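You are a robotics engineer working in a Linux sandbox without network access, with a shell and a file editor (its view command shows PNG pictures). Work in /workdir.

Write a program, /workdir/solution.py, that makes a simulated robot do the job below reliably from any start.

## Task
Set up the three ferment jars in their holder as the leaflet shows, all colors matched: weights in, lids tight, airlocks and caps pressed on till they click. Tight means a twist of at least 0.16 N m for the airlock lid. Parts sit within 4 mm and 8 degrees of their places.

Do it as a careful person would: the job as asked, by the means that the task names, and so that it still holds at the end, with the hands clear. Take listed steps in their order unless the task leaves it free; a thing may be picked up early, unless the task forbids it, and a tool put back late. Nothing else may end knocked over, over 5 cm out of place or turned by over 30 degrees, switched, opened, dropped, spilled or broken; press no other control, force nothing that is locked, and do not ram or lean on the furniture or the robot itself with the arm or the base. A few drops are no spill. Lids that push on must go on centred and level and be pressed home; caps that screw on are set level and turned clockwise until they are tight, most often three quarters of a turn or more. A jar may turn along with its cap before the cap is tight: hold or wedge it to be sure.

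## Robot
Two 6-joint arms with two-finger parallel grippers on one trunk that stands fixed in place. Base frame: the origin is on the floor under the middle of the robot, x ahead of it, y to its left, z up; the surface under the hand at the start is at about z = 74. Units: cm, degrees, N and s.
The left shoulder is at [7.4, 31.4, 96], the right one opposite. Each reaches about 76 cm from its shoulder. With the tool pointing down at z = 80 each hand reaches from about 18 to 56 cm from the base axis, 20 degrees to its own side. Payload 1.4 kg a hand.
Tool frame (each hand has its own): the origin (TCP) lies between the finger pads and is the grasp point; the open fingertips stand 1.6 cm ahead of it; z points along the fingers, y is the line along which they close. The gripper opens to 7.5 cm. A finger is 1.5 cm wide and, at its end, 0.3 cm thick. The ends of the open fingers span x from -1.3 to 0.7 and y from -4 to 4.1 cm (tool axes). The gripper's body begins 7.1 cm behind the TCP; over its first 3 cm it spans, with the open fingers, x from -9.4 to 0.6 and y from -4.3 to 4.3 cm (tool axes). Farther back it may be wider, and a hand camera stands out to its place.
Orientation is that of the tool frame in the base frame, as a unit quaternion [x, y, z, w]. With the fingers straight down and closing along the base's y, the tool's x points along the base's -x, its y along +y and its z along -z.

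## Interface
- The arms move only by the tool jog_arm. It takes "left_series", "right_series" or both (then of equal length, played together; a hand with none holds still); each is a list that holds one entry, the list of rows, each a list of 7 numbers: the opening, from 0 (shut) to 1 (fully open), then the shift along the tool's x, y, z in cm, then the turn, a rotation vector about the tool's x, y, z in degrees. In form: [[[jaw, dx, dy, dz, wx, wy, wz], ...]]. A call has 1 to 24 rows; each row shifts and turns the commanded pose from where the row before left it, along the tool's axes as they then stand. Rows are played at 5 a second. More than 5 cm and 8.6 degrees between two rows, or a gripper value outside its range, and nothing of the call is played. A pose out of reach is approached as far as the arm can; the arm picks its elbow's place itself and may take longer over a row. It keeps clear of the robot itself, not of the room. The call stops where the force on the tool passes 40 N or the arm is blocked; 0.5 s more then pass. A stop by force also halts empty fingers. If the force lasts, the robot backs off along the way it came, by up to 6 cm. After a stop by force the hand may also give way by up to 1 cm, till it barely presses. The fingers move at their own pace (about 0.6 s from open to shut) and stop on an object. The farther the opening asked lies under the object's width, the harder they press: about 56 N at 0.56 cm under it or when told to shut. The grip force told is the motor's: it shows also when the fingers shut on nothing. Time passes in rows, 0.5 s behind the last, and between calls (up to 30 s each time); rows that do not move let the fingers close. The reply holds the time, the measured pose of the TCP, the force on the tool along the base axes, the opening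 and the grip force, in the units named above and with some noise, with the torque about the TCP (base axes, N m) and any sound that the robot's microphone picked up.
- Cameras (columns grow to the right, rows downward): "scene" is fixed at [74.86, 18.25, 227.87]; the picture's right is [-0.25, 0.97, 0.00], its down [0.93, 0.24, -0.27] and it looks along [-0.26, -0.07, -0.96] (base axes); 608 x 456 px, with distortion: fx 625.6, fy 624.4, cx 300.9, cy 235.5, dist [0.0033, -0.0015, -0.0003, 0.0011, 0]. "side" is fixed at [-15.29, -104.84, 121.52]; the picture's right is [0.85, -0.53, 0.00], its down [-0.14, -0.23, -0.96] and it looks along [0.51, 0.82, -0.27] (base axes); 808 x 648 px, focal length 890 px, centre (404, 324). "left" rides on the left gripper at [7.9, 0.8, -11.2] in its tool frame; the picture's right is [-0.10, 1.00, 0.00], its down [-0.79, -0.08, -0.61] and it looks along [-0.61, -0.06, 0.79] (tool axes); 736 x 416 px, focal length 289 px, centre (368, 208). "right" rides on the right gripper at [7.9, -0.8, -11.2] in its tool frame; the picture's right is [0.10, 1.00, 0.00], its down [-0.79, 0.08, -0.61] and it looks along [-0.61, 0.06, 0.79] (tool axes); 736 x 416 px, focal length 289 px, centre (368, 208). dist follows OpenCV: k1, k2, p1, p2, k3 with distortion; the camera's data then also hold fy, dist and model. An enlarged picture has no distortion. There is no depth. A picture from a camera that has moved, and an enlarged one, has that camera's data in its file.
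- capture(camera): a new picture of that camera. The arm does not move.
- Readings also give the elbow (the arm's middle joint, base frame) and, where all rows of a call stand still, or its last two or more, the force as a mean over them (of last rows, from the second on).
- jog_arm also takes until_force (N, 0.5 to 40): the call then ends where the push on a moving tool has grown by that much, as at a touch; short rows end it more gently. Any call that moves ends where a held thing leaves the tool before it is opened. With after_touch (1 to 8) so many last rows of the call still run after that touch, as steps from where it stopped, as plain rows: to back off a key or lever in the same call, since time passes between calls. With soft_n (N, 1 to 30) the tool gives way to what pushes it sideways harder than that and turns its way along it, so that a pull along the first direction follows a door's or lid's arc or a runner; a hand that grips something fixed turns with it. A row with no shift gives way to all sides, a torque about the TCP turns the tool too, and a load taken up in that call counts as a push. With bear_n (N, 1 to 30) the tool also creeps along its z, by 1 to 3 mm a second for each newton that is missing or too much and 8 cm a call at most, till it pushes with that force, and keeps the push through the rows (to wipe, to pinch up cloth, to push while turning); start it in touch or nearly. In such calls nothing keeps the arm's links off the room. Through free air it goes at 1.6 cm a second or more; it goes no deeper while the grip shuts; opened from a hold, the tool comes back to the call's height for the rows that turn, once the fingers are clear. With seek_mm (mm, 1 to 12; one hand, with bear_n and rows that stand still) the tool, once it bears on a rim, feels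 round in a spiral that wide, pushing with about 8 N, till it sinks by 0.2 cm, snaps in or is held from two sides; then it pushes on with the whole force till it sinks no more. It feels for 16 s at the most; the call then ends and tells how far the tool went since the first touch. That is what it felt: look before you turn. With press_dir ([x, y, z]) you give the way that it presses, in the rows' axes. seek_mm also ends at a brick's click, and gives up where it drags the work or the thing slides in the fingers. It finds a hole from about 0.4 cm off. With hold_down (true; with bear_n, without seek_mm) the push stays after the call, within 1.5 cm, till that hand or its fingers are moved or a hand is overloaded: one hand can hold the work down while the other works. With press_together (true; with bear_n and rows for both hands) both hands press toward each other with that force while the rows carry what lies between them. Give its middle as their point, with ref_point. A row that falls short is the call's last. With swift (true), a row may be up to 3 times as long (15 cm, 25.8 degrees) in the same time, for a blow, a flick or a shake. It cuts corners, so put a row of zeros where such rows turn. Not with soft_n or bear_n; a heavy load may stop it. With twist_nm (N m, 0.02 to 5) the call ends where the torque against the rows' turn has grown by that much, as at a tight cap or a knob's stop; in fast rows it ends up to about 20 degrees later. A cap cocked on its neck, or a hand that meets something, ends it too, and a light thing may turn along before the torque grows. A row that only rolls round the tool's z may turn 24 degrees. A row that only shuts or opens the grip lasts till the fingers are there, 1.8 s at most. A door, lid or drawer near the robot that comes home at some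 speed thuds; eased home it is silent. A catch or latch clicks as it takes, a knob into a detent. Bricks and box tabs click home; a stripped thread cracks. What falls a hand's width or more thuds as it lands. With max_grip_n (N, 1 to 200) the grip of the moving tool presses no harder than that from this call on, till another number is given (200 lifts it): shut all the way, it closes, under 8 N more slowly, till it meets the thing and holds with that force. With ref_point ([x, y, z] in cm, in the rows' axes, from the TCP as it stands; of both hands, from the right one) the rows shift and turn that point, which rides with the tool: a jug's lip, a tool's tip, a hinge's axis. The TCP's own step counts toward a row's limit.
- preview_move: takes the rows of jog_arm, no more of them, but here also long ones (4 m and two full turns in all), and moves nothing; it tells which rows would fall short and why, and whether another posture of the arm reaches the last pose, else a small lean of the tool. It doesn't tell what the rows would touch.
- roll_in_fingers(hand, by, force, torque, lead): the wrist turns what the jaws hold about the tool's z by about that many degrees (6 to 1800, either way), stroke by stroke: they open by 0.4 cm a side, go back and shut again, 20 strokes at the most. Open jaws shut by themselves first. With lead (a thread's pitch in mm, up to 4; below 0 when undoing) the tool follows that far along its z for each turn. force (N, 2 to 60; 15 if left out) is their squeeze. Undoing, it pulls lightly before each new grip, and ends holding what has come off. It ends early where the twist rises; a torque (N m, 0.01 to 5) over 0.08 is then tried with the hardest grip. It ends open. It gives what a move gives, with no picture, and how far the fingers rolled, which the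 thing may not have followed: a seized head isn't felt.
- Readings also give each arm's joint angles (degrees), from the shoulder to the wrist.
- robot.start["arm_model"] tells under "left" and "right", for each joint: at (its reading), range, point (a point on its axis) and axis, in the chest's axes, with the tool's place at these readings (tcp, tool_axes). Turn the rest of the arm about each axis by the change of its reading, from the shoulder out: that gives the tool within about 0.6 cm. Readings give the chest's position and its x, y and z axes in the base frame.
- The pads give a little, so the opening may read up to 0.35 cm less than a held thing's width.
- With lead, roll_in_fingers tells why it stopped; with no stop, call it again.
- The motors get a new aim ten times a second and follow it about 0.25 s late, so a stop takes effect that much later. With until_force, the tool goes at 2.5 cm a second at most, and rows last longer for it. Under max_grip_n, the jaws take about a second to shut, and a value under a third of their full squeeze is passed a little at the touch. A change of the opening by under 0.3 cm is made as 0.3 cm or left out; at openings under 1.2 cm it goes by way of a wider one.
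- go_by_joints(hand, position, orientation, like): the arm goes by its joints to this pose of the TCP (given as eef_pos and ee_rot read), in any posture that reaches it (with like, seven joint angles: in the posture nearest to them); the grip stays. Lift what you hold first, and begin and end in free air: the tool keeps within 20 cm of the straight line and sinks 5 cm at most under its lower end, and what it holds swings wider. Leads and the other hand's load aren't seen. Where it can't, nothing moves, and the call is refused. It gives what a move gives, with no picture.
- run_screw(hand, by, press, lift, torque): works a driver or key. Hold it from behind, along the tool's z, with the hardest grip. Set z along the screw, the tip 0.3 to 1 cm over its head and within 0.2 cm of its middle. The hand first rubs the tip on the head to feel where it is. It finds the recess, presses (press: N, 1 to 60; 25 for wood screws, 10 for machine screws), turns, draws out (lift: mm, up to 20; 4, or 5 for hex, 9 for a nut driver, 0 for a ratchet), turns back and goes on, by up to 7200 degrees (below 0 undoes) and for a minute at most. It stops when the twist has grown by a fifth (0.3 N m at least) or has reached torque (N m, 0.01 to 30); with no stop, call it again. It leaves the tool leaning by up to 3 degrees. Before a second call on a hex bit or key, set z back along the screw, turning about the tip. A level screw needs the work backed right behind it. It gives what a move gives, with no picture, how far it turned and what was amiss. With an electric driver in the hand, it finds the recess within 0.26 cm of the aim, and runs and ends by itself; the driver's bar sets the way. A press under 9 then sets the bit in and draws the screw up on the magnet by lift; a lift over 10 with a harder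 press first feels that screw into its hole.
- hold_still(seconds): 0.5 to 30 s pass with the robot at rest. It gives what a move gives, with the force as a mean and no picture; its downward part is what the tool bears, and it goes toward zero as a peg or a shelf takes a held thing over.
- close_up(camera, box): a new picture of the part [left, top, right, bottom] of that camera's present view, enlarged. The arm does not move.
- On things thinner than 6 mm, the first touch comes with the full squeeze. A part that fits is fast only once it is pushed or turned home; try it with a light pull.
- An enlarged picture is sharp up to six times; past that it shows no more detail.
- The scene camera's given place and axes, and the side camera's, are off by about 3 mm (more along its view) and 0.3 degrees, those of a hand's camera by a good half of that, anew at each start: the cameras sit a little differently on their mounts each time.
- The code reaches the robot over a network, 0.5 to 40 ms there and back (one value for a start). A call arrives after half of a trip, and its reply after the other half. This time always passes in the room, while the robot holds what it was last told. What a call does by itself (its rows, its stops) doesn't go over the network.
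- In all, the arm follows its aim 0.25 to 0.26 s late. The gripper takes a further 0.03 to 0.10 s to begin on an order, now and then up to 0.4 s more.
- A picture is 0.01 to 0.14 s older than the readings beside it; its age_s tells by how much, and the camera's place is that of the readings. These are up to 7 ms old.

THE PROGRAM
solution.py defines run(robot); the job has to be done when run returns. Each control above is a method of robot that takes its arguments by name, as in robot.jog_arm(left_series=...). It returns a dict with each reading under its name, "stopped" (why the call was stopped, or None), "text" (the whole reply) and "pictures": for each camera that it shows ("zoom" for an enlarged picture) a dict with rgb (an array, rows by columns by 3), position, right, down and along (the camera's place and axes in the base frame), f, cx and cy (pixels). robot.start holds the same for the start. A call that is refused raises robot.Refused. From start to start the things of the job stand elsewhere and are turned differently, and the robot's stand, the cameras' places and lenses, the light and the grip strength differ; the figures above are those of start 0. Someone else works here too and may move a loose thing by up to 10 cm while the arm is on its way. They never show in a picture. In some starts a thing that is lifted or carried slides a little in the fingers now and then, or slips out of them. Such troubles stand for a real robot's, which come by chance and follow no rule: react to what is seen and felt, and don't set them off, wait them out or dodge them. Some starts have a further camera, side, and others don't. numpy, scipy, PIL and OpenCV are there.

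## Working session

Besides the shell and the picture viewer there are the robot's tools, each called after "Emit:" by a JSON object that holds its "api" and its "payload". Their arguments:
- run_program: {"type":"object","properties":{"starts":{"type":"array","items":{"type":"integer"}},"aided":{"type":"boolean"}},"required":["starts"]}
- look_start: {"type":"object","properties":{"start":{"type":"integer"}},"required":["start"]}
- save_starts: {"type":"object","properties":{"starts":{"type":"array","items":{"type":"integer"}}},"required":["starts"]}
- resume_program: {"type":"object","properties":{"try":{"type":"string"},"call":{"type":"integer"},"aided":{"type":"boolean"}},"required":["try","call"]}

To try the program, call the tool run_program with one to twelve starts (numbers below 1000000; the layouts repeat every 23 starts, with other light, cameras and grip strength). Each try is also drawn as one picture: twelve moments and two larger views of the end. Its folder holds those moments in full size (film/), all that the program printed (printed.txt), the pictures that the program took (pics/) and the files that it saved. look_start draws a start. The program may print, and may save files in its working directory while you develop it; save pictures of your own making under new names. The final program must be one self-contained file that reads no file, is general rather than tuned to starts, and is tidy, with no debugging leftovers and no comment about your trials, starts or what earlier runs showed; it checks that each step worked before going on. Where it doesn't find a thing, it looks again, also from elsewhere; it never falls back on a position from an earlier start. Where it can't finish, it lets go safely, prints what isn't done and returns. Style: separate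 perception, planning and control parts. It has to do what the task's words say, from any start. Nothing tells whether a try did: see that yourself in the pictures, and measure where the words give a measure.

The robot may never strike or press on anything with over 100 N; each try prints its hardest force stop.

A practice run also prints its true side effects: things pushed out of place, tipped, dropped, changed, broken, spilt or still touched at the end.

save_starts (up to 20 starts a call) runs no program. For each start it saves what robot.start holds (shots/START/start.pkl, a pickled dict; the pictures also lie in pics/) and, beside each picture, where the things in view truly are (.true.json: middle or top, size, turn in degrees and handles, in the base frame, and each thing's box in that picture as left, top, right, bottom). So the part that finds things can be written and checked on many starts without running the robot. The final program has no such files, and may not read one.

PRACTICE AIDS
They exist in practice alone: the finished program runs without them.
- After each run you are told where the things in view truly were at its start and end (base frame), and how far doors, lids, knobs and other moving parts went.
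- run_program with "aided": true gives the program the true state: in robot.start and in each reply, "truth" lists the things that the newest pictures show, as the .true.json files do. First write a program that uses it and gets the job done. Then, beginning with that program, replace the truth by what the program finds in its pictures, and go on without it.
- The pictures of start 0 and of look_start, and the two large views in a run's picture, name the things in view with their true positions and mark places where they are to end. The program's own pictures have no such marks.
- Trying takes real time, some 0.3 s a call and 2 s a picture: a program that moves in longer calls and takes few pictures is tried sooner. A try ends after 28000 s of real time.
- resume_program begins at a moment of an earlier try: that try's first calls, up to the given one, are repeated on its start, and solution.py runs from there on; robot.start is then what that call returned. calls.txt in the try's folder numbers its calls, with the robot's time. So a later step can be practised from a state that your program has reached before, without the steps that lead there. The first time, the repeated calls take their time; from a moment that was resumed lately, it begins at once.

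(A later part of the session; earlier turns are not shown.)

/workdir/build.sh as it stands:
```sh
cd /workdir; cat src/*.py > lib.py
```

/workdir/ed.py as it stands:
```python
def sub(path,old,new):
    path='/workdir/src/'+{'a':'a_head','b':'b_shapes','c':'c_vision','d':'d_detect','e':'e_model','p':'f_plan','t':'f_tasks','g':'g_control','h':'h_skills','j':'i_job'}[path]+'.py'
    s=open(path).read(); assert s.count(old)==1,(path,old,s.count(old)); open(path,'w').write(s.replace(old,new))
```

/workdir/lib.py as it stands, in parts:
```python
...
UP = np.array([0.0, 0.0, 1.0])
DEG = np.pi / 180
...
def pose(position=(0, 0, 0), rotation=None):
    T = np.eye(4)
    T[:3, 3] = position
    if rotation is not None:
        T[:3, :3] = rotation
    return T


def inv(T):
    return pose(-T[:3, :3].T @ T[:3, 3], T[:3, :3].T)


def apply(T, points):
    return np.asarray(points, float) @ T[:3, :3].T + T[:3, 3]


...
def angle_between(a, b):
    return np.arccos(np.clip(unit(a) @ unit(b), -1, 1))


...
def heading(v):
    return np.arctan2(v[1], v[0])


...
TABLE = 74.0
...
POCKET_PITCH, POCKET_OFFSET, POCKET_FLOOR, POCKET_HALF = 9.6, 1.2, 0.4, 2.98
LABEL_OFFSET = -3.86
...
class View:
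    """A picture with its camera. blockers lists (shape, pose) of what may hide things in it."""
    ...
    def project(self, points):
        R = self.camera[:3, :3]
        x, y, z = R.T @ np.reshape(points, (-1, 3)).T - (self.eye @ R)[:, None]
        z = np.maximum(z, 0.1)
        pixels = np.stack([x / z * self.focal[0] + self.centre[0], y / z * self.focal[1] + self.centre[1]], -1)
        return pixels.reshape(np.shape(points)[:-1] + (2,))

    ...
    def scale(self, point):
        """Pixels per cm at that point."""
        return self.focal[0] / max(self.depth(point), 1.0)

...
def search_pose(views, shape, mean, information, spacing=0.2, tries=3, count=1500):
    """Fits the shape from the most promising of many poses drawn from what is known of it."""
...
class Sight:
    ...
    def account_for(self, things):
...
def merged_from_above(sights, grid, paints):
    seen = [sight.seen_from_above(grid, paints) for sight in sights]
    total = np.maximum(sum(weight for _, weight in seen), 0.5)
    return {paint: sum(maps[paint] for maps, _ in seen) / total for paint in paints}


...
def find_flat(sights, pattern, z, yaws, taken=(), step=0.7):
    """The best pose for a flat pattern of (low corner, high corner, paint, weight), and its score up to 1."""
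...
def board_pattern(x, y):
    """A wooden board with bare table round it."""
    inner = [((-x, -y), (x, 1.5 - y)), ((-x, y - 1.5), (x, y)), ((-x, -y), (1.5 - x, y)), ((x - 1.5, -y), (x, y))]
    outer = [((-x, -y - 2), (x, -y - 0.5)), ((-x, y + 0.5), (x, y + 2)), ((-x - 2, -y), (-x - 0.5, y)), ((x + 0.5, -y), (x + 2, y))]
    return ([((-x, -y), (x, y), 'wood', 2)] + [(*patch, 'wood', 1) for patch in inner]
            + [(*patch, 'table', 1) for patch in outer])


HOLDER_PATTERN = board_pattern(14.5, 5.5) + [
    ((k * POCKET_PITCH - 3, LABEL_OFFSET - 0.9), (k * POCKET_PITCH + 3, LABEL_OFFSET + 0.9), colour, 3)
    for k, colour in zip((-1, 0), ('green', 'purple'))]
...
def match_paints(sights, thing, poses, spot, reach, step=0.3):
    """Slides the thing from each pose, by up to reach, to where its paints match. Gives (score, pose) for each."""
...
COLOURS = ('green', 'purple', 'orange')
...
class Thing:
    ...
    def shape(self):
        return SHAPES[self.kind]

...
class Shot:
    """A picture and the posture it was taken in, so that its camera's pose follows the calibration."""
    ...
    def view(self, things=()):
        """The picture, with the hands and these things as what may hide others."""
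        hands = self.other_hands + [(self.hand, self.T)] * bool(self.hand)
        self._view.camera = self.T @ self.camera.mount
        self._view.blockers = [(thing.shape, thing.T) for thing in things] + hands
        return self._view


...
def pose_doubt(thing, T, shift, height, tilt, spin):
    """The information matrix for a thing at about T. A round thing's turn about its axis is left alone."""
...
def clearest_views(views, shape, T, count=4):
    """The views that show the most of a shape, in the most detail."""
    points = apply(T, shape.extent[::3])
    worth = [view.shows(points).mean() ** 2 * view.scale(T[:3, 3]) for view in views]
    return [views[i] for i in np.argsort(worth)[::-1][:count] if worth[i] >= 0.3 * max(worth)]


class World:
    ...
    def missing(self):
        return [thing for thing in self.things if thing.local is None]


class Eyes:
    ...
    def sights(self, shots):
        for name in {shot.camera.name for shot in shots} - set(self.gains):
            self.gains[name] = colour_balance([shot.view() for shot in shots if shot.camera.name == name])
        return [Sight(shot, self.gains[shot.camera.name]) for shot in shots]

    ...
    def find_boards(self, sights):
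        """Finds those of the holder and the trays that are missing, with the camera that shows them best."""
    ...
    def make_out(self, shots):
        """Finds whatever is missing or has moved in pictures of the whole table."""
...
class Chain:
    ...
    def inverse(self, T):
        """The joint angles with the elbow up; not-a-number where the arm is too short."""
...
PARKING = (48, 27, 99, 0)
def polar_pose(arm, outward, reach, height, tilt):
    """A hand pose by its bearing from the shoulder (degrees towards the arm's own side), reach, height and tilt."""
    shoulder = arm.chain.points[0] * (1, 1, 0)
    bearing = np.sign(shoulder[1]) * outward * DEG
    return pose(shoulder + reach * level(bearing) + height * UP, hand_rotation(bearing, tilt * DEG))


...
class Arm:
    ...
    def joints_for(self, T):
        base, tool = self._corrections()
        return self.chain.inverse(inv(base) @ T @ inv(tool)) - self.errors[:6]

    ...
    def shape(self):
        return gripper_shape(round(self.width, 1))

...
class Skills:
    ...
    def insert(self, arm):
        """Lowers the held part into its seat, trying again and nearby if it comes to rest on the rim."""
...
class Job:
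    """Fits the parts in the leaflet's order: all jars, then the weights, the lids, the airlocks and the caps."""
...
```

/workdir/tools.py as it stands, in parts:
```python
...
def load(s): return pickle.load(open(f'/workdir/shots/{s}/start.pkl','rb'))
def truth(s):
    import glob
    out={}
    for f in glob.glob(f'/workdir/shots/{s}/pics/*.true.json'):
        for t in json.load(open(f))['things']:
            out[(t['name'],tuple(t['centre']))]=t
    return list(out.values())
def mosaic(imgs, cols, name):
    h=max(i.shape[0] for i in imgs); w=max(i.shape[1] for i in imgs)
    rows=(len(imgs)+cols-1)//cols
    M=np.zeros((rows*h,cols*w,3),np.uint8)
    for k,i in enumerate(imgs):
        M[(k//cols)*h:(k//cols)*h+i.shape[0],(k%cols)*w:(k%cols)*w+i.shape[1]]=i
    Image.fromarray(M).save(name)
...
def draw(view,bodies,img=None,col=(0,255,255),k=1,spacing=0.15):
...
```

View /workdir/tmp/b.png

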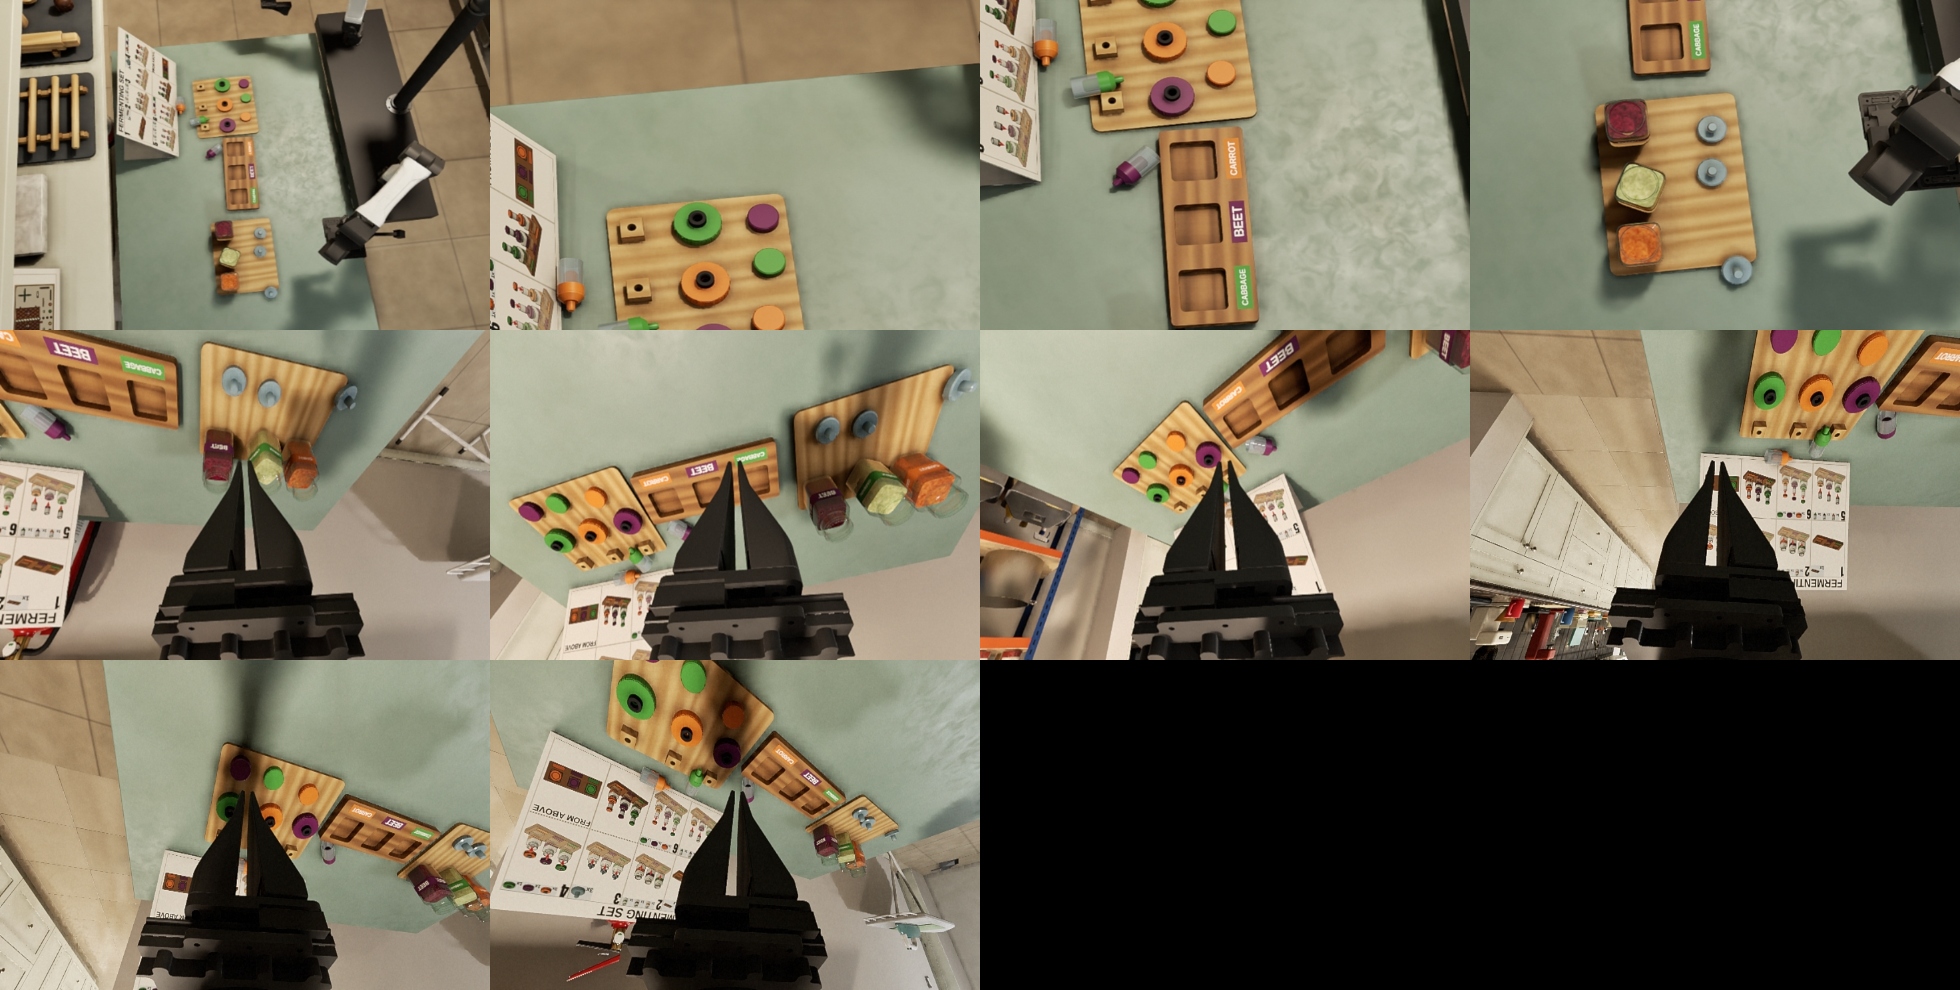

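```bash
cd /workdir; cat runs/024_start111/pics/002_zoom.json; echo; cat runs/024_start111/pics/000_scene.json; echo; cat runs/024_start111/calls.txt | head -20
cat > replay.py <<'EOF'
"""Offline replay of a survey from a run's pictures."""
import sys; sys.path.insert(0,'/workdir')
import glob, json, pickle, os, time
import lib
from lib import *
from PIL import Image
np.set_printoptions(precision=2,suppress=True,linewidth=200)
def picture(f):
    d={k:(np.array(v) if isinstance(v,list) else v) for k,v in json.load(open(f[:-4]+'.json')).items()}
    d['rgb']=np.array(Image.open(f).convert('RGB')); return d
class R: pass
def fresh(run):
    r=R(); r.start=pickle.load(open('/workdir/shots/0/start.pkl','rb')); r.start['pictures']=dict(r.start['pictures'])
    r.start['pictures']['scene']=picture(f'/workdir/runs/{run}/pics/000_scene.png')
    return Job(r)
def shots_of(job,run,first=1,count=9):
    fs=[f for f in sorted(glob.glob(f'/workdir/runs/{run}/pics/*.png'),key=lambda f:int(os.path.basename(f).split('_')[0])) if int(os.path.basename(f).split('_')[0])>=first][:count]
    shots=[]
    for f in fs:
        p=picture(f)
        for a in job.arms: a.q=a.joints_for(polar_pose(a,*PARKING)); a.width=0.5
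        if p['position'][2]>150: cam=job.eyes.scene
        else:
            cam=job.arms['right' in f]; cam.q=cam.chain.inverse(View(p).camera@inv(cam.mount))
        shots.append(Shot(cam,p,job.arms))
    return shots
EOF
cat > tmp/r1.py <<'EOF'
import sys; sys.path.insert(0,'/workdir')
from replay import *
_ff=lib.find_flat
def ff(sights,pattern,z,*a,**k):
    r=_ff(sights,pattern,z,*a,**k); print('  flat',sights[0].shot.camera.name,len(pattern),r[0][:2,3],round(heading(r[0][:3,0])/DEG),'%.2f'%r[1]); return r
lib.find_flat=ff
for run in sys.argv[1:]:
    print(run)
    job=fresh(run); shots=shots_of(job,run); s=job.eyes.sights(shots); print(job.eyes.gains)
    job.eyes.find_boards(s)
    if len(sys.argv)==2:
        from tools import mosaic
        mosaic([np.dstack([x.paints['wood'],x.paints['table'],x.paints['purple']]).clip(0,1)*255 for x in s[:6]],3,'/workdir/tmp/a.png')
EOF
python tmp/r1.py 024_start111
```

```text
{"position": [56.5, 63.14, 227.14], "right": [-0.9929, 0.1192, 0.0], "down": [0.1139, 0.9489, -0.2942], "along": [-0.0351, -0.2921, -0.9557], "f": 1729.8, "cx": 334.2, "cy": 666.4, "age_s": 0.116}
{"position": [56.5, 63.14, 227.14], "right": [-0.9929, 0.1192, 0.0], "down": [0.1139, 0.9489, -0.2942], "along": [-0.0351, -0.2921, -0.9557], "f": 567.8, "cx": 300.9, "cy": 235.5, "fy": 566.7, "dist": [0.0033, -0.0015, -0.0003, 0.0011, 0], "model": "radial", "age_s": 0.106}
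1 2.5 s jog_arm
2 2.5 s close_up
3 2.5 s close_up
4 2.5 s close_up
5 4.7 s jog_arm
6 4.7 s capture
7 6.7 s jog_arm
8 6.7 s capture
9 8.7 s jog_arm
10 8.7 s capture
11 12.4 s jog_arm
12 14.9 s jog_arm
13 14.9 s capture
14 16.5 s jog_arm
15 16.5 s capture
16 18.3 s jog_arm
17 18.3 s capture
18 21.9 s jog_arm
024_start111
{'scene': array([0.95, 1.  , 1.02]), 'left': array([0.95, 1.  , 1.02]), 'right': array([0.98, 1.  , 1.04])}
  flat scene 11 [51.  17.8] -96 0.23
  flat left 11 [57.3 -8.8] 150 0.23
  flat right 11 [ 18.8 -32.6] 18 0.06
  flat scene 9 [ 53.8 -11.6] 0 0.51
  flat scene 9 [54.5 48.6] 0 0.65
```

View /workdir/tmp/a.png

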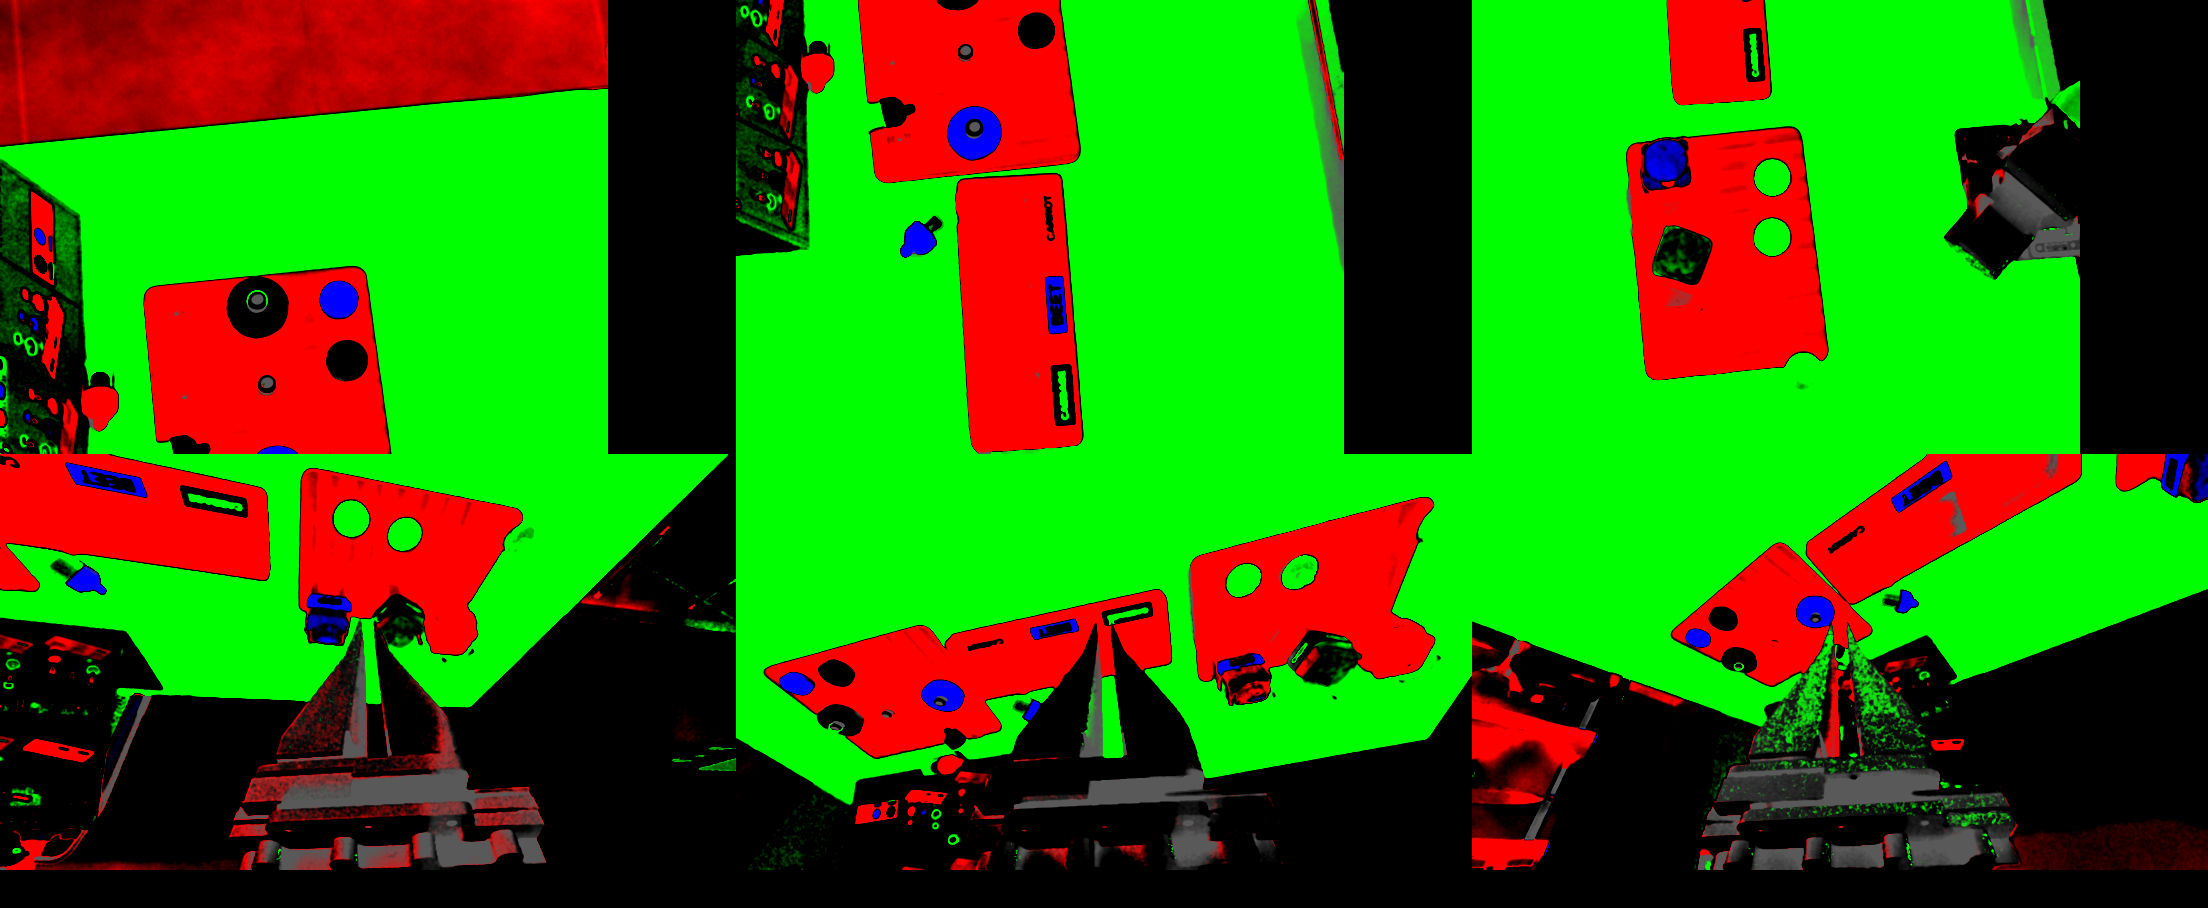

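```bash
cd /workdir; python tmp/r1.py $(cd runs; ls -d 024_* 021_*) | grep -E "start|flat .* 11 " | paste -sd' ' | sed 's/ 02\([14]\)_/\n02\1_/g' | sed -E 's/ +/ /g'
```

```text
021_start100 flat scene 11 [51. 3.8] -168 0.30 flat left 11 [ 43.3 -40.3] -78 0.09 flat right 11 [ 55.9 -30.5] 60 0.10
021_start101 flat scene 11 [54.5 18.5] 12 0.40
021_start102 flat scene 11 [41.9 0.3] 96 0.31 flat left 11 [41.2 1.7] 96 0.11 flat right 11 [41.9 -0.4] 96 0.23
021_start103 flat scene 11 [46.1 13.6] 12 0.49
021_start104 flat scene 11 [48.9 2.4] -6 0.39 flat left 11 [47.5 1. ] -6 0.24 flat right 11 [48.9 2.4] -12 0.16
021_start105 flat scene 11 [52.4 1.7] 18 0.42
021_start106Traceback (most recent call last):
  File "/workdir/tmp/r1.py", line 10, in <module>
    job.eyes.find_boards(s)
    ~~~~~~~~~~~~~~~~~~~~^^^
  File "/workdir/lib.py", line 1178, in find_boards
    found = find_flat(own, pattern, TABLE + top, np.arange(0, yaws, 6) * DEG, taken)
  File "/workdir/tmp/r1.py", line 5, in ff
    r=_ff(sights,pattern,z,*a,**k); print('  flat',sights[0].shot.camera.name,len(pattern),r[0][:2,3],round(heading(r[0][:3,0])/DEG),'%.2f'%r[1]); return r
                                                                                           ~~~~^^^^^^
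TypeError: 'NoneType' object is not subscriptable
```

```bash
cd /workdir; sed -i "s/if p\['position'\]\[2\]>150: cam/if 'zoom' in f: cam/" replay.py
python - <<'EOF'
import sys; sys.path.insert(0,'/workdir')
from ed import sub
sub('d',"""    maps = merged_from_above(sights, grid, paints)
    half""","""    maps = merged_from_above(sights, grid, paints)
    for colour in paints & set(COLOURS):
        maps[colour] = cv2.dilate(maps[colour], np.ones((3, 3)))     # spreads it over a label's lettering
    half""")
sub('d',"""HOLDER_PATTERN = board_pattern(14.5, 5.5) + [
    ((k * POCKET_PITCH - 3, LABEL_OFFSET - 0.9), (k * POCKET_PITCH + 3, LABEL_OFFSET + 0.9), colour, 3)
    for k, colour in zip((-1, 0), ('green', 'purple'))]""","""HOLDER_PATTERN = board_pattern(14.5, 5.5) + [
    ((k * POCKET_PITCH - 3, LABEL_OFFSET - 0.9), (k * POCKET_PITCH + 3, LABEL_OFFSET + 0.9), colour, 1.5)
    for k, colour in zip((-1, 0), COLOURS)]""")
sub('d',"TABLE_COLOUR = ","COLOURS = ('green', 'purple', 'orange')     # in the order of the holder's labels\nTABLE_COLOUR = ")
sub('e',"COLOURS = ('green', 'purple', 'orange')\n","")
EOF
sh build.sh
cat > tmp/r2.py <<'EOF'
import sys; sys.path.insert(0,'/workdir')
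from replay import *
for run in sys.argv[1:]:
    job=fresh(run); shots=shots_of(job,run); s=job.eyes.sights(shots); out=[]
    for name in ('scene','left','right'):
        own=[x for x in s if x.shot.camera.name==name]
        if not own: continue
        T,sc=find_flat(own,HOLDER_PATTERN,TABLE+1.8,np.arange(0,360,6)*DEG)
        yaw=heading(T[:3,0])
        T2,sc2=find_flat(own,HOLDER_PATTERN,TABLE+1.8,np.arange(0,360,6)*DEG,[T])
        T3,sc3=find_flat(own,HOLDER_PATTERN,TABLE+1.8,yaw+np.arange(30,336,6)*DEG)
        out.append('%s (%.0f %.0f %.0f) %.2f else %.2f turned %.2f'%(name[0],*T[:2,3],yaw/DEG,sc,sc2,sc3))
    print(run[4:],' | '.join(out),flush=True)
EOF
python tmp/r2.py $(cd runs; ls -d 021_*) > tmp/o1 2>&1 &
python tmp/r2.py $(cd runs; ls -d 024_*) > tmp/o2 2>&1; wait; cat tmp/o1 tmp/o2
```

```text
start100 s (51 4 -168) 0.66 else 0.27 turned 0.27 | l (50 4 -162) 0.22 else 0.16 turned 0.16 | r (55 -30 66) 0.25 else 0.21 turned 0.21
start101 s (54 19 12) 0.71 else 0.19 turned 0.30 | l (54 17 6) 0.27 else 0.07 turned 0.10 | r (57 18 12) 0.34 else 0.12 turned 0.12
start102 s (42 0 96) 0.68 else 0.15 turned 0.30 | l (41 2 96) 0.42 else 0.07 turned 0.16 | r (42 -0 96) 0.43 else 0.14 turned 0.15
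start103 s (46 14 12) 0.78 else 0.17 turned 0.33 | l (45 14 6) 0.51 else 0.07 turned 0.13 | r (48 14 6) 0.45 else 0.14 turned 0.17
start104 s (49 2 -6) 0.73 else 0.20 turned 0.32 | l (47 1 -6) 0.59 else 0.16 turned 0.23 | r (49 2 -12) 0.44 else 0.16 turned 0.19
start105 s (52 2 18) 0.72 else 0.20 turned 0.29 | l (50 3 18) 0.52 else 0.15 turned 0.19 | r (52 2 18) 0.45 else 0.16 turned 0.19
start106 s (53 21 6) 0.76 else 0.22 turned 0.33 | l (53 21 6) 0.52 else 0.19 turned 0.24 | r (52 14 -6) 0.33 else 0.11 turned 0.12
start107 s (48 19 -6) 0.73 else 0.12 turned 0.32 | l (47 19 -6) 0.62 else 0.17 turned 0.27 | r (47 21 -6) 0.58 else 0.19 turned 0.24
start108 s (48 16 -174) 0.77 else 0.21 turned 0.33 | l (49 16 -174) 0.38 else 0.16 turned 0.12 | r (47 12 -174) 0.30 else 0.15 turned 0.15
start109 s (42 6 6) 0.72 else 0.29 turned 0.30 | l (39 7 12) 0.52 else 0.14 turned 0.14 | r (43 7 6) 0.45 else 0.19 turned 0.19
start103 s (46 14 12) 0.78 else 0.17 turned 0.33 | l (45 14 6) 0.50 else 0.08 turned 0.12 | r (48 14 6) 0.46 else 0.14 turned 0.17
start110 s (43 12 144) 0.73 else 0.22 turned 0.35 | l (42 12 144) 0.52 else 0.15 turned 0.22 | r (40 9 150) 0.36 else 0.14 turned 0.14
start111 s (52 18 -96) 0.60 else 0.25 turned 0.25 | l (52 16 -90) 0.35 else 0.31 turned 0.31 | r (47 -11 90) 0.16 else 0.11 turned 0.12
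start112 s (50 4 0) 0.70 else 0.18 turned 0.27 | l (50 5 6) 0.55 else 0.13 turned 0.22 | r (51 5 0) 0.52 else 0.14 turned 0.23
start113 s (54 2 180) 0.72 else 0.19 turned 0.30 | l (52 2 174) 0.38 else 0.07 turned 0.14 | r (52 -0 180) 0.36 else 0.18 turned 0.18
start114 s (43 8 180) 0.66 else 0.15 turned 0.24 | l (43 7 -174) 0.47 else 0.17 turned 0.19 | r (45 9 180) 0.42 else 0.17 turned 0.17
start115 s (44 16 30) 0.75 else 0.17 turned 0.30 | l (42 14 30) 0.62 else 0.12 turned 0.23 | r (42 15 36) 0.54 else 0.14 turned 0.24
start116 s (47 15 -36) 0.75 else 0.24 turned 0.29 | l (47 15 -36) 0.60 else 0.25 turned 0.25 | r (48 18 -36) 0.52 else 0.30 turned 0.30
start117 s (50 6 12) 0.78 else 0.16 turned 0.33 | l (50 6 12) 0.63 else 0.17 turned 0.22 | r (53 7 12) 0.30 else 0.14 turned 0.14
start118 s (41 5 24) 0.67 else 0.16 turned 0.24 | l (40 5 24) 0.68 else 0.17 turned 0.24 | r (43 7 24) 0.47 else 0.16 turned 0.16
start119 s (52 14 -6) 0.71 else 0.16 turned 0.26 | l (53 14 0) 0.41 else 0.11 turned 0.13 | r (51 10 -6) 0.28 else 0.11 turned 0.11
start120 s (47 19 -90) 0.66 else 0.23 turned 0.29 | l (45 19 -96) 0.58 else 0.14 turned 0.15 | r (47 19 -90) 0.40 else 0.21 turned 0.21
```

```bash
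cd /workdir; python showlook.py 024_start103 262 262s 265 265s
```

```text
(no output)
```

View /workdir/tmp/a.png

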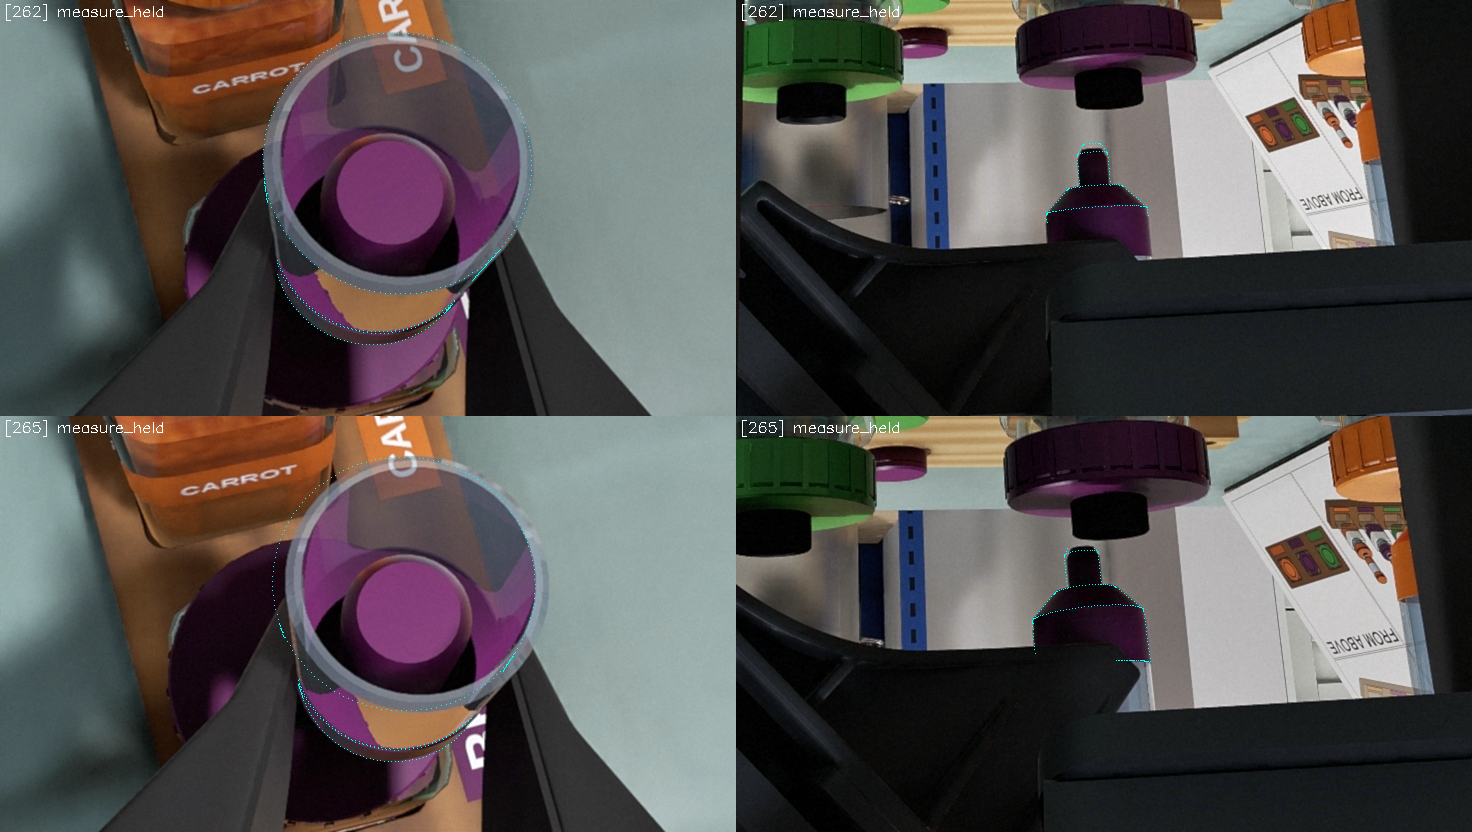

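```bash
cd /workdir; cp -r src tmp/src_v4; cat > tmp/r3.py <<'EOF'
"""Survey regression: errors of all parts against the truth of the layout."""
import sys; sys.path.insert(0,'/workdir')
from replay import *
from showlook import looks
NAMES={'jar':'ferment jar','weight':'pickling weight','lid':'airlock lid','airlock':'airlock','cap':'airlock cap'}
from tools import truth
for run in sys.argv[1:]:
    t0=time.time(); s=int(run.split('start')[1])
    job=fresh(run); shots=shots_of(job,run); job.eyes.make_out(shots)
    tr=truth(s%23); out=[]; errs=[]
    for kind,parts in job.world.parts.items():
        for p in parts:
            if p.local is None: out.append(f'MISSING {p}'); continue
            at=apply(p.T,p.shape.middle)
            c=[t for t in tr if t['name']==NAMES[kind] or kind=='jar' and t['name'].endswith('ferment jar')]
            t=min(c,key=lambda t:np.linalg.norm(np.array(t['centre'])-at)); errs.append((p,at-t['centre'],angle_between(p.T[:3,2],UP)/DEG-t['tilt']))
    mean=np.median([e[1] for e in errs],axis=0)
    out+=['%s %s %.0f'%(p,e-mean,d) for p,e,d in errs if np.linalg.norm(e-mean)>0.7 or abs(d)>5]
    print(run[4:],[str(t) for t in job.world.missing()],out,'%.0fs'%(time.time()-t0),flush=True)
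EOF
ls shots | tr '\n' ' '; python tmp/r3.py $(cd runs; ls -d 021_*) > tmp/o1 2>&1 &
python tmp/r3.py $(cd runs; ls -d 024_*) > tmp/o2 2>&1; wait; cat tmp/o1 tmp/o2 | tee tmp/base_survey.txt
```

```text
0 1 10 11 12 13 14 15 16 17 18 19 2 20 21 22 3 4 5 6 7 8 9 start100 [] ['orange lid [-0.09  0.05 -0.15] 5'] 35s
start101 [] [] 26s
start102 [] ['purple jar [-0.01  0.   -0.02] 5', 'orange jar [-0.02 -0.29 -0.04] -5', 'green lid [-0.04  0.14  0.13] 6'] 23s
start103 [] ['purple lid [0.   0.01 0.22] 7'] 26s
start104 [] ['purple lid [-0.    0.02  0.14] 7'] 28s
start105 [] ['weight [ 0.02 -0.09  0.19] 6'] 26s
start106 [] [] 31s
start107 [] [] 26s
start108 [] ['green lid [-0.01  0.11  0.16] 6', 'purple lid [0.   0.   0.14] 7', 'orange lid [0.02 0.04 0.21] 6'] 24s
start109 [] ['green lid [-0.07  0.11  0.07] 6'] 28s
start103 [] ['purple lid [0.   0.01 0.25] 6'] 32s
start110 [] ['green lid [-0.05  0.04  0.07] 6', 'purple lid [-0.07  0.14  0.06] 6'] 24s
start111 [] ['green lid [0.   0.04 0.1 ] 5', 'purple lid [0.01 0.03 0.1 ] 6', 'purple airlock [ 0.07 -0.    0.  ] -6'] 25s
start112 [] ['orange lid [0.05 0.15 0.31] 5', 'purple airlock [-2.71 -5.87  3.29] -87'] 25s
start113 [] ['purple cap [-0.11 -0.04 -0.3 ] 14'] 30s
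start114 [] ['weight [ 0.29 -0.15  0.1 ] 7', 'weight [-19.15  16.86  -0.68] 2', 'green lid [-0.16  0.1   0.24] 6'] 25s
start115 [] ['purple lid [-0.03  0.02 -0.02] 6', 'orange lid [0.   0.1  0.13] 6'] 26s
start116 ['purple airlock'] ['MISSING purple airlock'] 27s
start117 [] [] 25s
start118 ['weight', 'green airlock', 'purple airlock', 'orange airlock'] ['MISSING weight', 'MISSING green airlock', 'MISSING purple airlock', 'MISSING orange airlock'] 31s
start119 [] ['purple lid [0.   0.1  0.08] 5'] 22s
start120 [] [] 22s
```

```bash
cd /workdir; python - <<'EOF'
import sys; sys.path.insert(0,'/workdir')
from tools import *
import glob
ims=[]
for s in (118,116,112,114):
    fs=sorted(glob.glob(f'/workdir/runs/024_start{s}/pics/*.png'))
    fs=[f for f in fs if '000_' not in f][:9]
    print([f.split('/')[-1] for f in fs])
    ims+=[cv2.resize(np.array(Image.open(f).convert('RGB')),(490,330)) for f in [fs[k] for k in (1,2,4,7)]]
mosaic(ims,4,'/workdir/tmp/b.png')
EOF
grep -h SURVEY runs/024_start11[2468]/dev.txt
```

```text
['003_zoom.png', '004_zoom.png', '006_zoom.png', '008_left.png', '010_left.png', '013_left.png', '017_right.png', '019_right.png', '021_right.png']
['004_zoom.png', '005_zoom.png', '006_zoom.png', '008_left.png', '010_left.png', '013_left.png', '017_right.png', '019_right.png', '021_right.png']
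['004_zoom.png', '005_zoom.png', '006_zoom.png', '008_left.png', '010_left.png', '013_left.png', '017_right.png', '019_right.png', '021_right.png']
['002_zoom.png', '003_zoom.png', '004_zoom.png', '007_left.png', '009_left.png', '011_left.png', '015_right.png', '017_right.png', '020_right.png']
[0 0s] SURVEY missing ['holder', 'parts tray', 'jar tray', 'leaflet']
[479 724s] SURVEY missing ['purple airlock']
[0 0s] SURVEY missing ['holder', 'parts tray', 'jar tray', 'leaflet']
[131 173s] SURVEY missing ['orange jar']
[0 0s] SURVEY missing ['holder', 'parts tray', 'jar tray', 'leaflet']
[515 765s] SURVEY missing ['purple airlock']
[835 1172s] SURVEY missing []
[0 0s] SURVEY missing ['holder', 'parts tray', 'jar tray', 'leaflet']
[495 744s] SURVEY missing ['green airlock', 'purple airlock', 'orange airlock']
[515 777s] SURVEY missing ['orange airlock']
[548 840s] SURVEY missing ['orange airlock']
```

View /workdir/tmp/b.png

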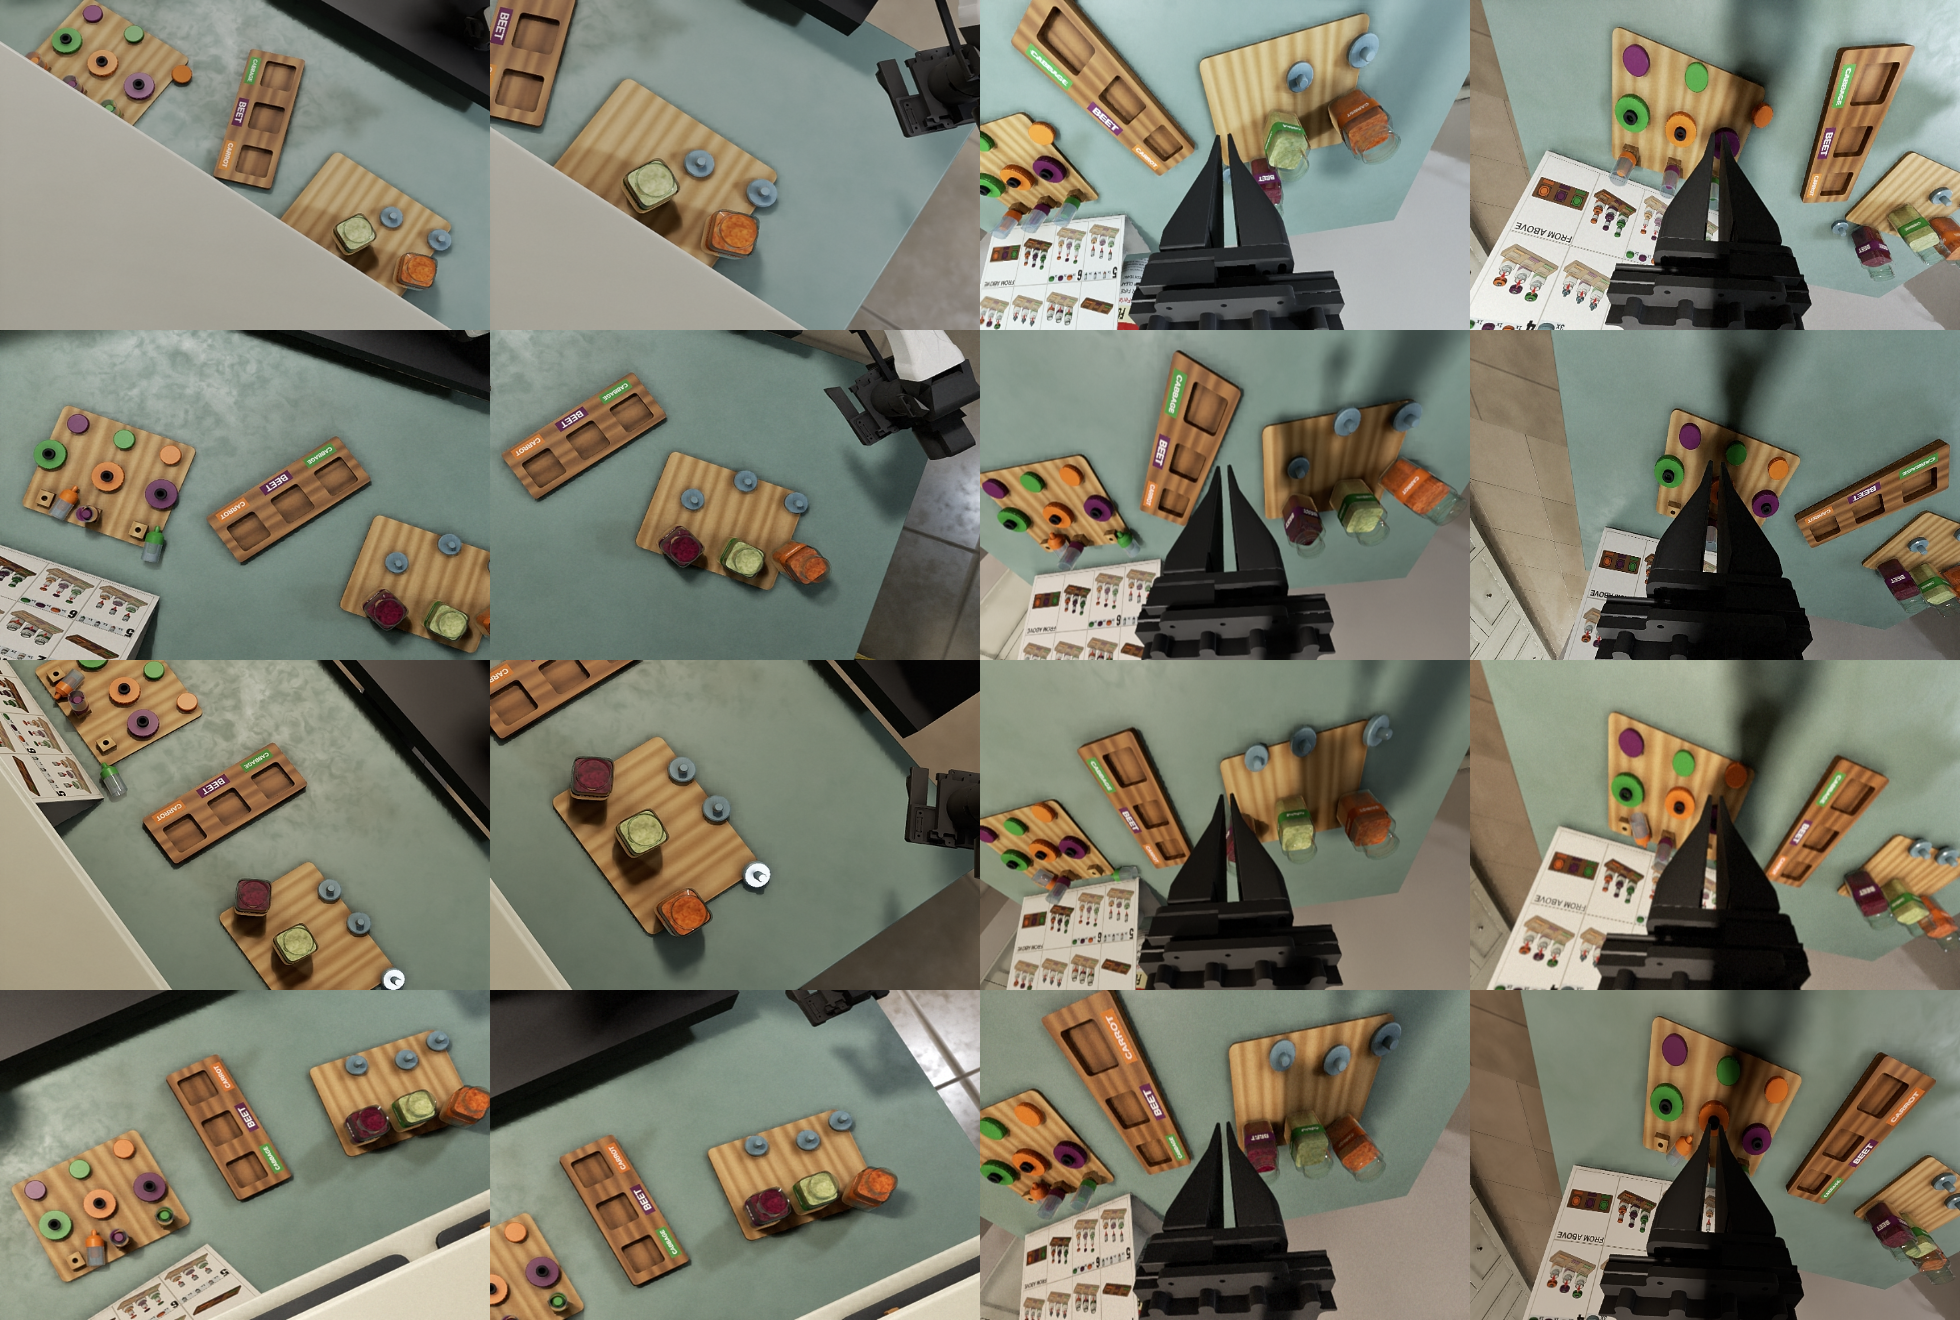

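```bash
cd /workdir; cat > tmp/r4.py <<'EOF'
import sys; sys.path.insert(0,'/workdir')
from replay import *
from tools import draw, mosaic
run=sys.argv[1]
job=fresh(run); shots=shots_of(job,run); job.eyes.make_out(shots); w=job.world
pickle.dump((job,shots),open(f'/workdir/tmp/sv_{run}.pkl','wb'))
sights=job.eyes.sights(shots)
for p in w.parts['airlock']:
    known=w.known([p])
    for s in sights: s.account_for(known)
    for x,y in STANDS:
        T=w.trays[0].T@pose((x,y,STAND_SEAT))
        (sc,T2),=match_paints(sights,p,[T],T[:3,3]+3*UP,0.3)
        views=clearest_views([s.shot.view(known) for s in sights],p.shape,T2)
        fit=search_pose(views,p.shape,T2,pose_doubt(p,T2,0.35,0.15,3,7),0.3,1,400)
        print(p,(x,y),'paint %.2f edge %.2f'%(sc,fit.merit),[round(match_paints([s],p,[T],T[:3,3]+3*UP,0.3)[0][0],2) for s in sights])
ims=[]
for s in sights:
    v=s.shot.view(); P=w.trays[0].T@pose((8,0,4)); c=v.project(P[:3,3]); r=int(15*v.scale(P[:3,3]))
    img=draw(v,[(SHAPES['airlock'],w.trays[0].T@pose((x,y,STAND_SEAT))) for x,y in STANDS],k=3,spacing=0.25)
    M=np.array([[480/(6*r),0,240-c[0]*3*480/(6*r)],[0,480/(6*r),200-c[1]*3*480/(6*r)]])
    if 0<c[0]<v.size[0] and 0<c[1]<v.size[1]: ims.append(cv2.warpAffine(img,M,(480,400),flags=cv2.INTER_AREA))
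mosaic(ims,4,f'/workdir/tmp/{sys.argv[2]}.png')
EOF
python tmp/r4.py 024_start118 a | sed 's/np.float[0-9]*//g' > tmp/o1 & python tmp/r4.py 024_start116 b | sed 's/np.float[0-9]*//g' > tmp/o2; wait; cat tmp/o1 tmp/o2
```

```text
green airlock (8, -9) paint -0.03 edge 0.14 [(0.0), (0.0), (0.0), (0.01), (0.0), (-0.1), (0.0), (0.0), (0.0)]
green airlock (8, 0) paint -0.10 edge 0.12 [(0.0), (0.0), (0.0), (0.0), (0.0), (0.0), (0.0), (-0.1), (-0.04)]
green airlock (8, 9) paint -0.18 edge 0.07 [(0.0), (0.0), (0.0), (-0.11), (-0.18), (0.0), (0.0), (0.0), (0.0)]
purple airlock (8, -9) paint -0.03 edge 0.14 [(0.0), (0.0), (0.0), (0.01), (0.0), (-0.1), (0.0), (0.0), (0.0)]
purple airlock (8, 0) paint -0.10 edge 0.12 [(0.0), (0.0), (0.0), (0.0), (0.0), (0.0), (0.0), (-0.1), (-0.04)]
purple airlock (8, 9) paint -0.18 edge 0.07 [(0.0), (0.0), (0.0), (-0.11), (-0.18), (0.0), (0.0), (0.0), (0.0)]
orange airlock (8, -9) paint -0.03 edge 0.14 [(0.0), (0.0), (0.0), (0.02), (0.0), (-0.1), (0.0), (0.0), (0.0)]
orange airlock (8, 0) paint -0.10 edge 0.12 [(0.0), (0.0), (0.0), (0.0), (0.0), (0.0), (0.0), (-0.1), (-0.04)]
orange airlock (8, 9) paint -0.18 edge 0.07 [(0.0), (0.0), (0.0), (-0.11), (-0.18), (0.0), (0.0), (0.0), (0.0)]
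green airlock (8, -9) paint -0.20 edge 0.33 [(0.0), (0.0), (0.0), (0.0), (-0.2), (-0.16), (-0.13), (-0.08), (-0.1)]
green airlock (8, 0) paint 0.58 edge 0.65 [(0.0), (0.0), (0.0), (0.0), (0.22), (0.36), (0.46), (0.38), (0.53)]
green airlock (8, 9) paint -0.16 edge 0.30 [(0.0), (0.0), (0.0), (0.0), (-0.15), (0.0), (-0.12), (0.0), (-0.12)]
purple airlock (8, -9) paint -0.20 edge 0.33 [(0.0), (0.0), (0.0), (0.0), (-0.2), (-0.16), (-0.13), (-0.08), (-0.1)]
purple airlock (8, 0) paint 0.00 edge 0.00 [(0.0), (0.0), (0.0), (0.0), (0.0), (0.0), (0.0), (0.0), (0.0)]
purple airlock (8, 9) paint -0.10 edge 0.35 [(0.0), (0.0), (0.0), (0.0), (-0.14), (0.0), (-0.04), (0.0), (-0.05)]
orange airlock (8, -9) paint -0.22 edge 0.32 [(0.0), (0.0), (0.0), (0.0), (-0.2), (-0.16), (-0.14), (-0.08), (-0.14)]
orange airlock (8, 0) paint 0.00 edge 0.00 [(0.0), (0.0), (0.0), (0.0), (0.0), (0.0), (0.0), (0.0), (0.0)]
orange airlock (8, 9) paint -0.10 edge 0.35 [(0.0), (0.0), (0.0), (0.0), (-0.14), (0.0), (-0.03), (0.0), (-0.04)]
```

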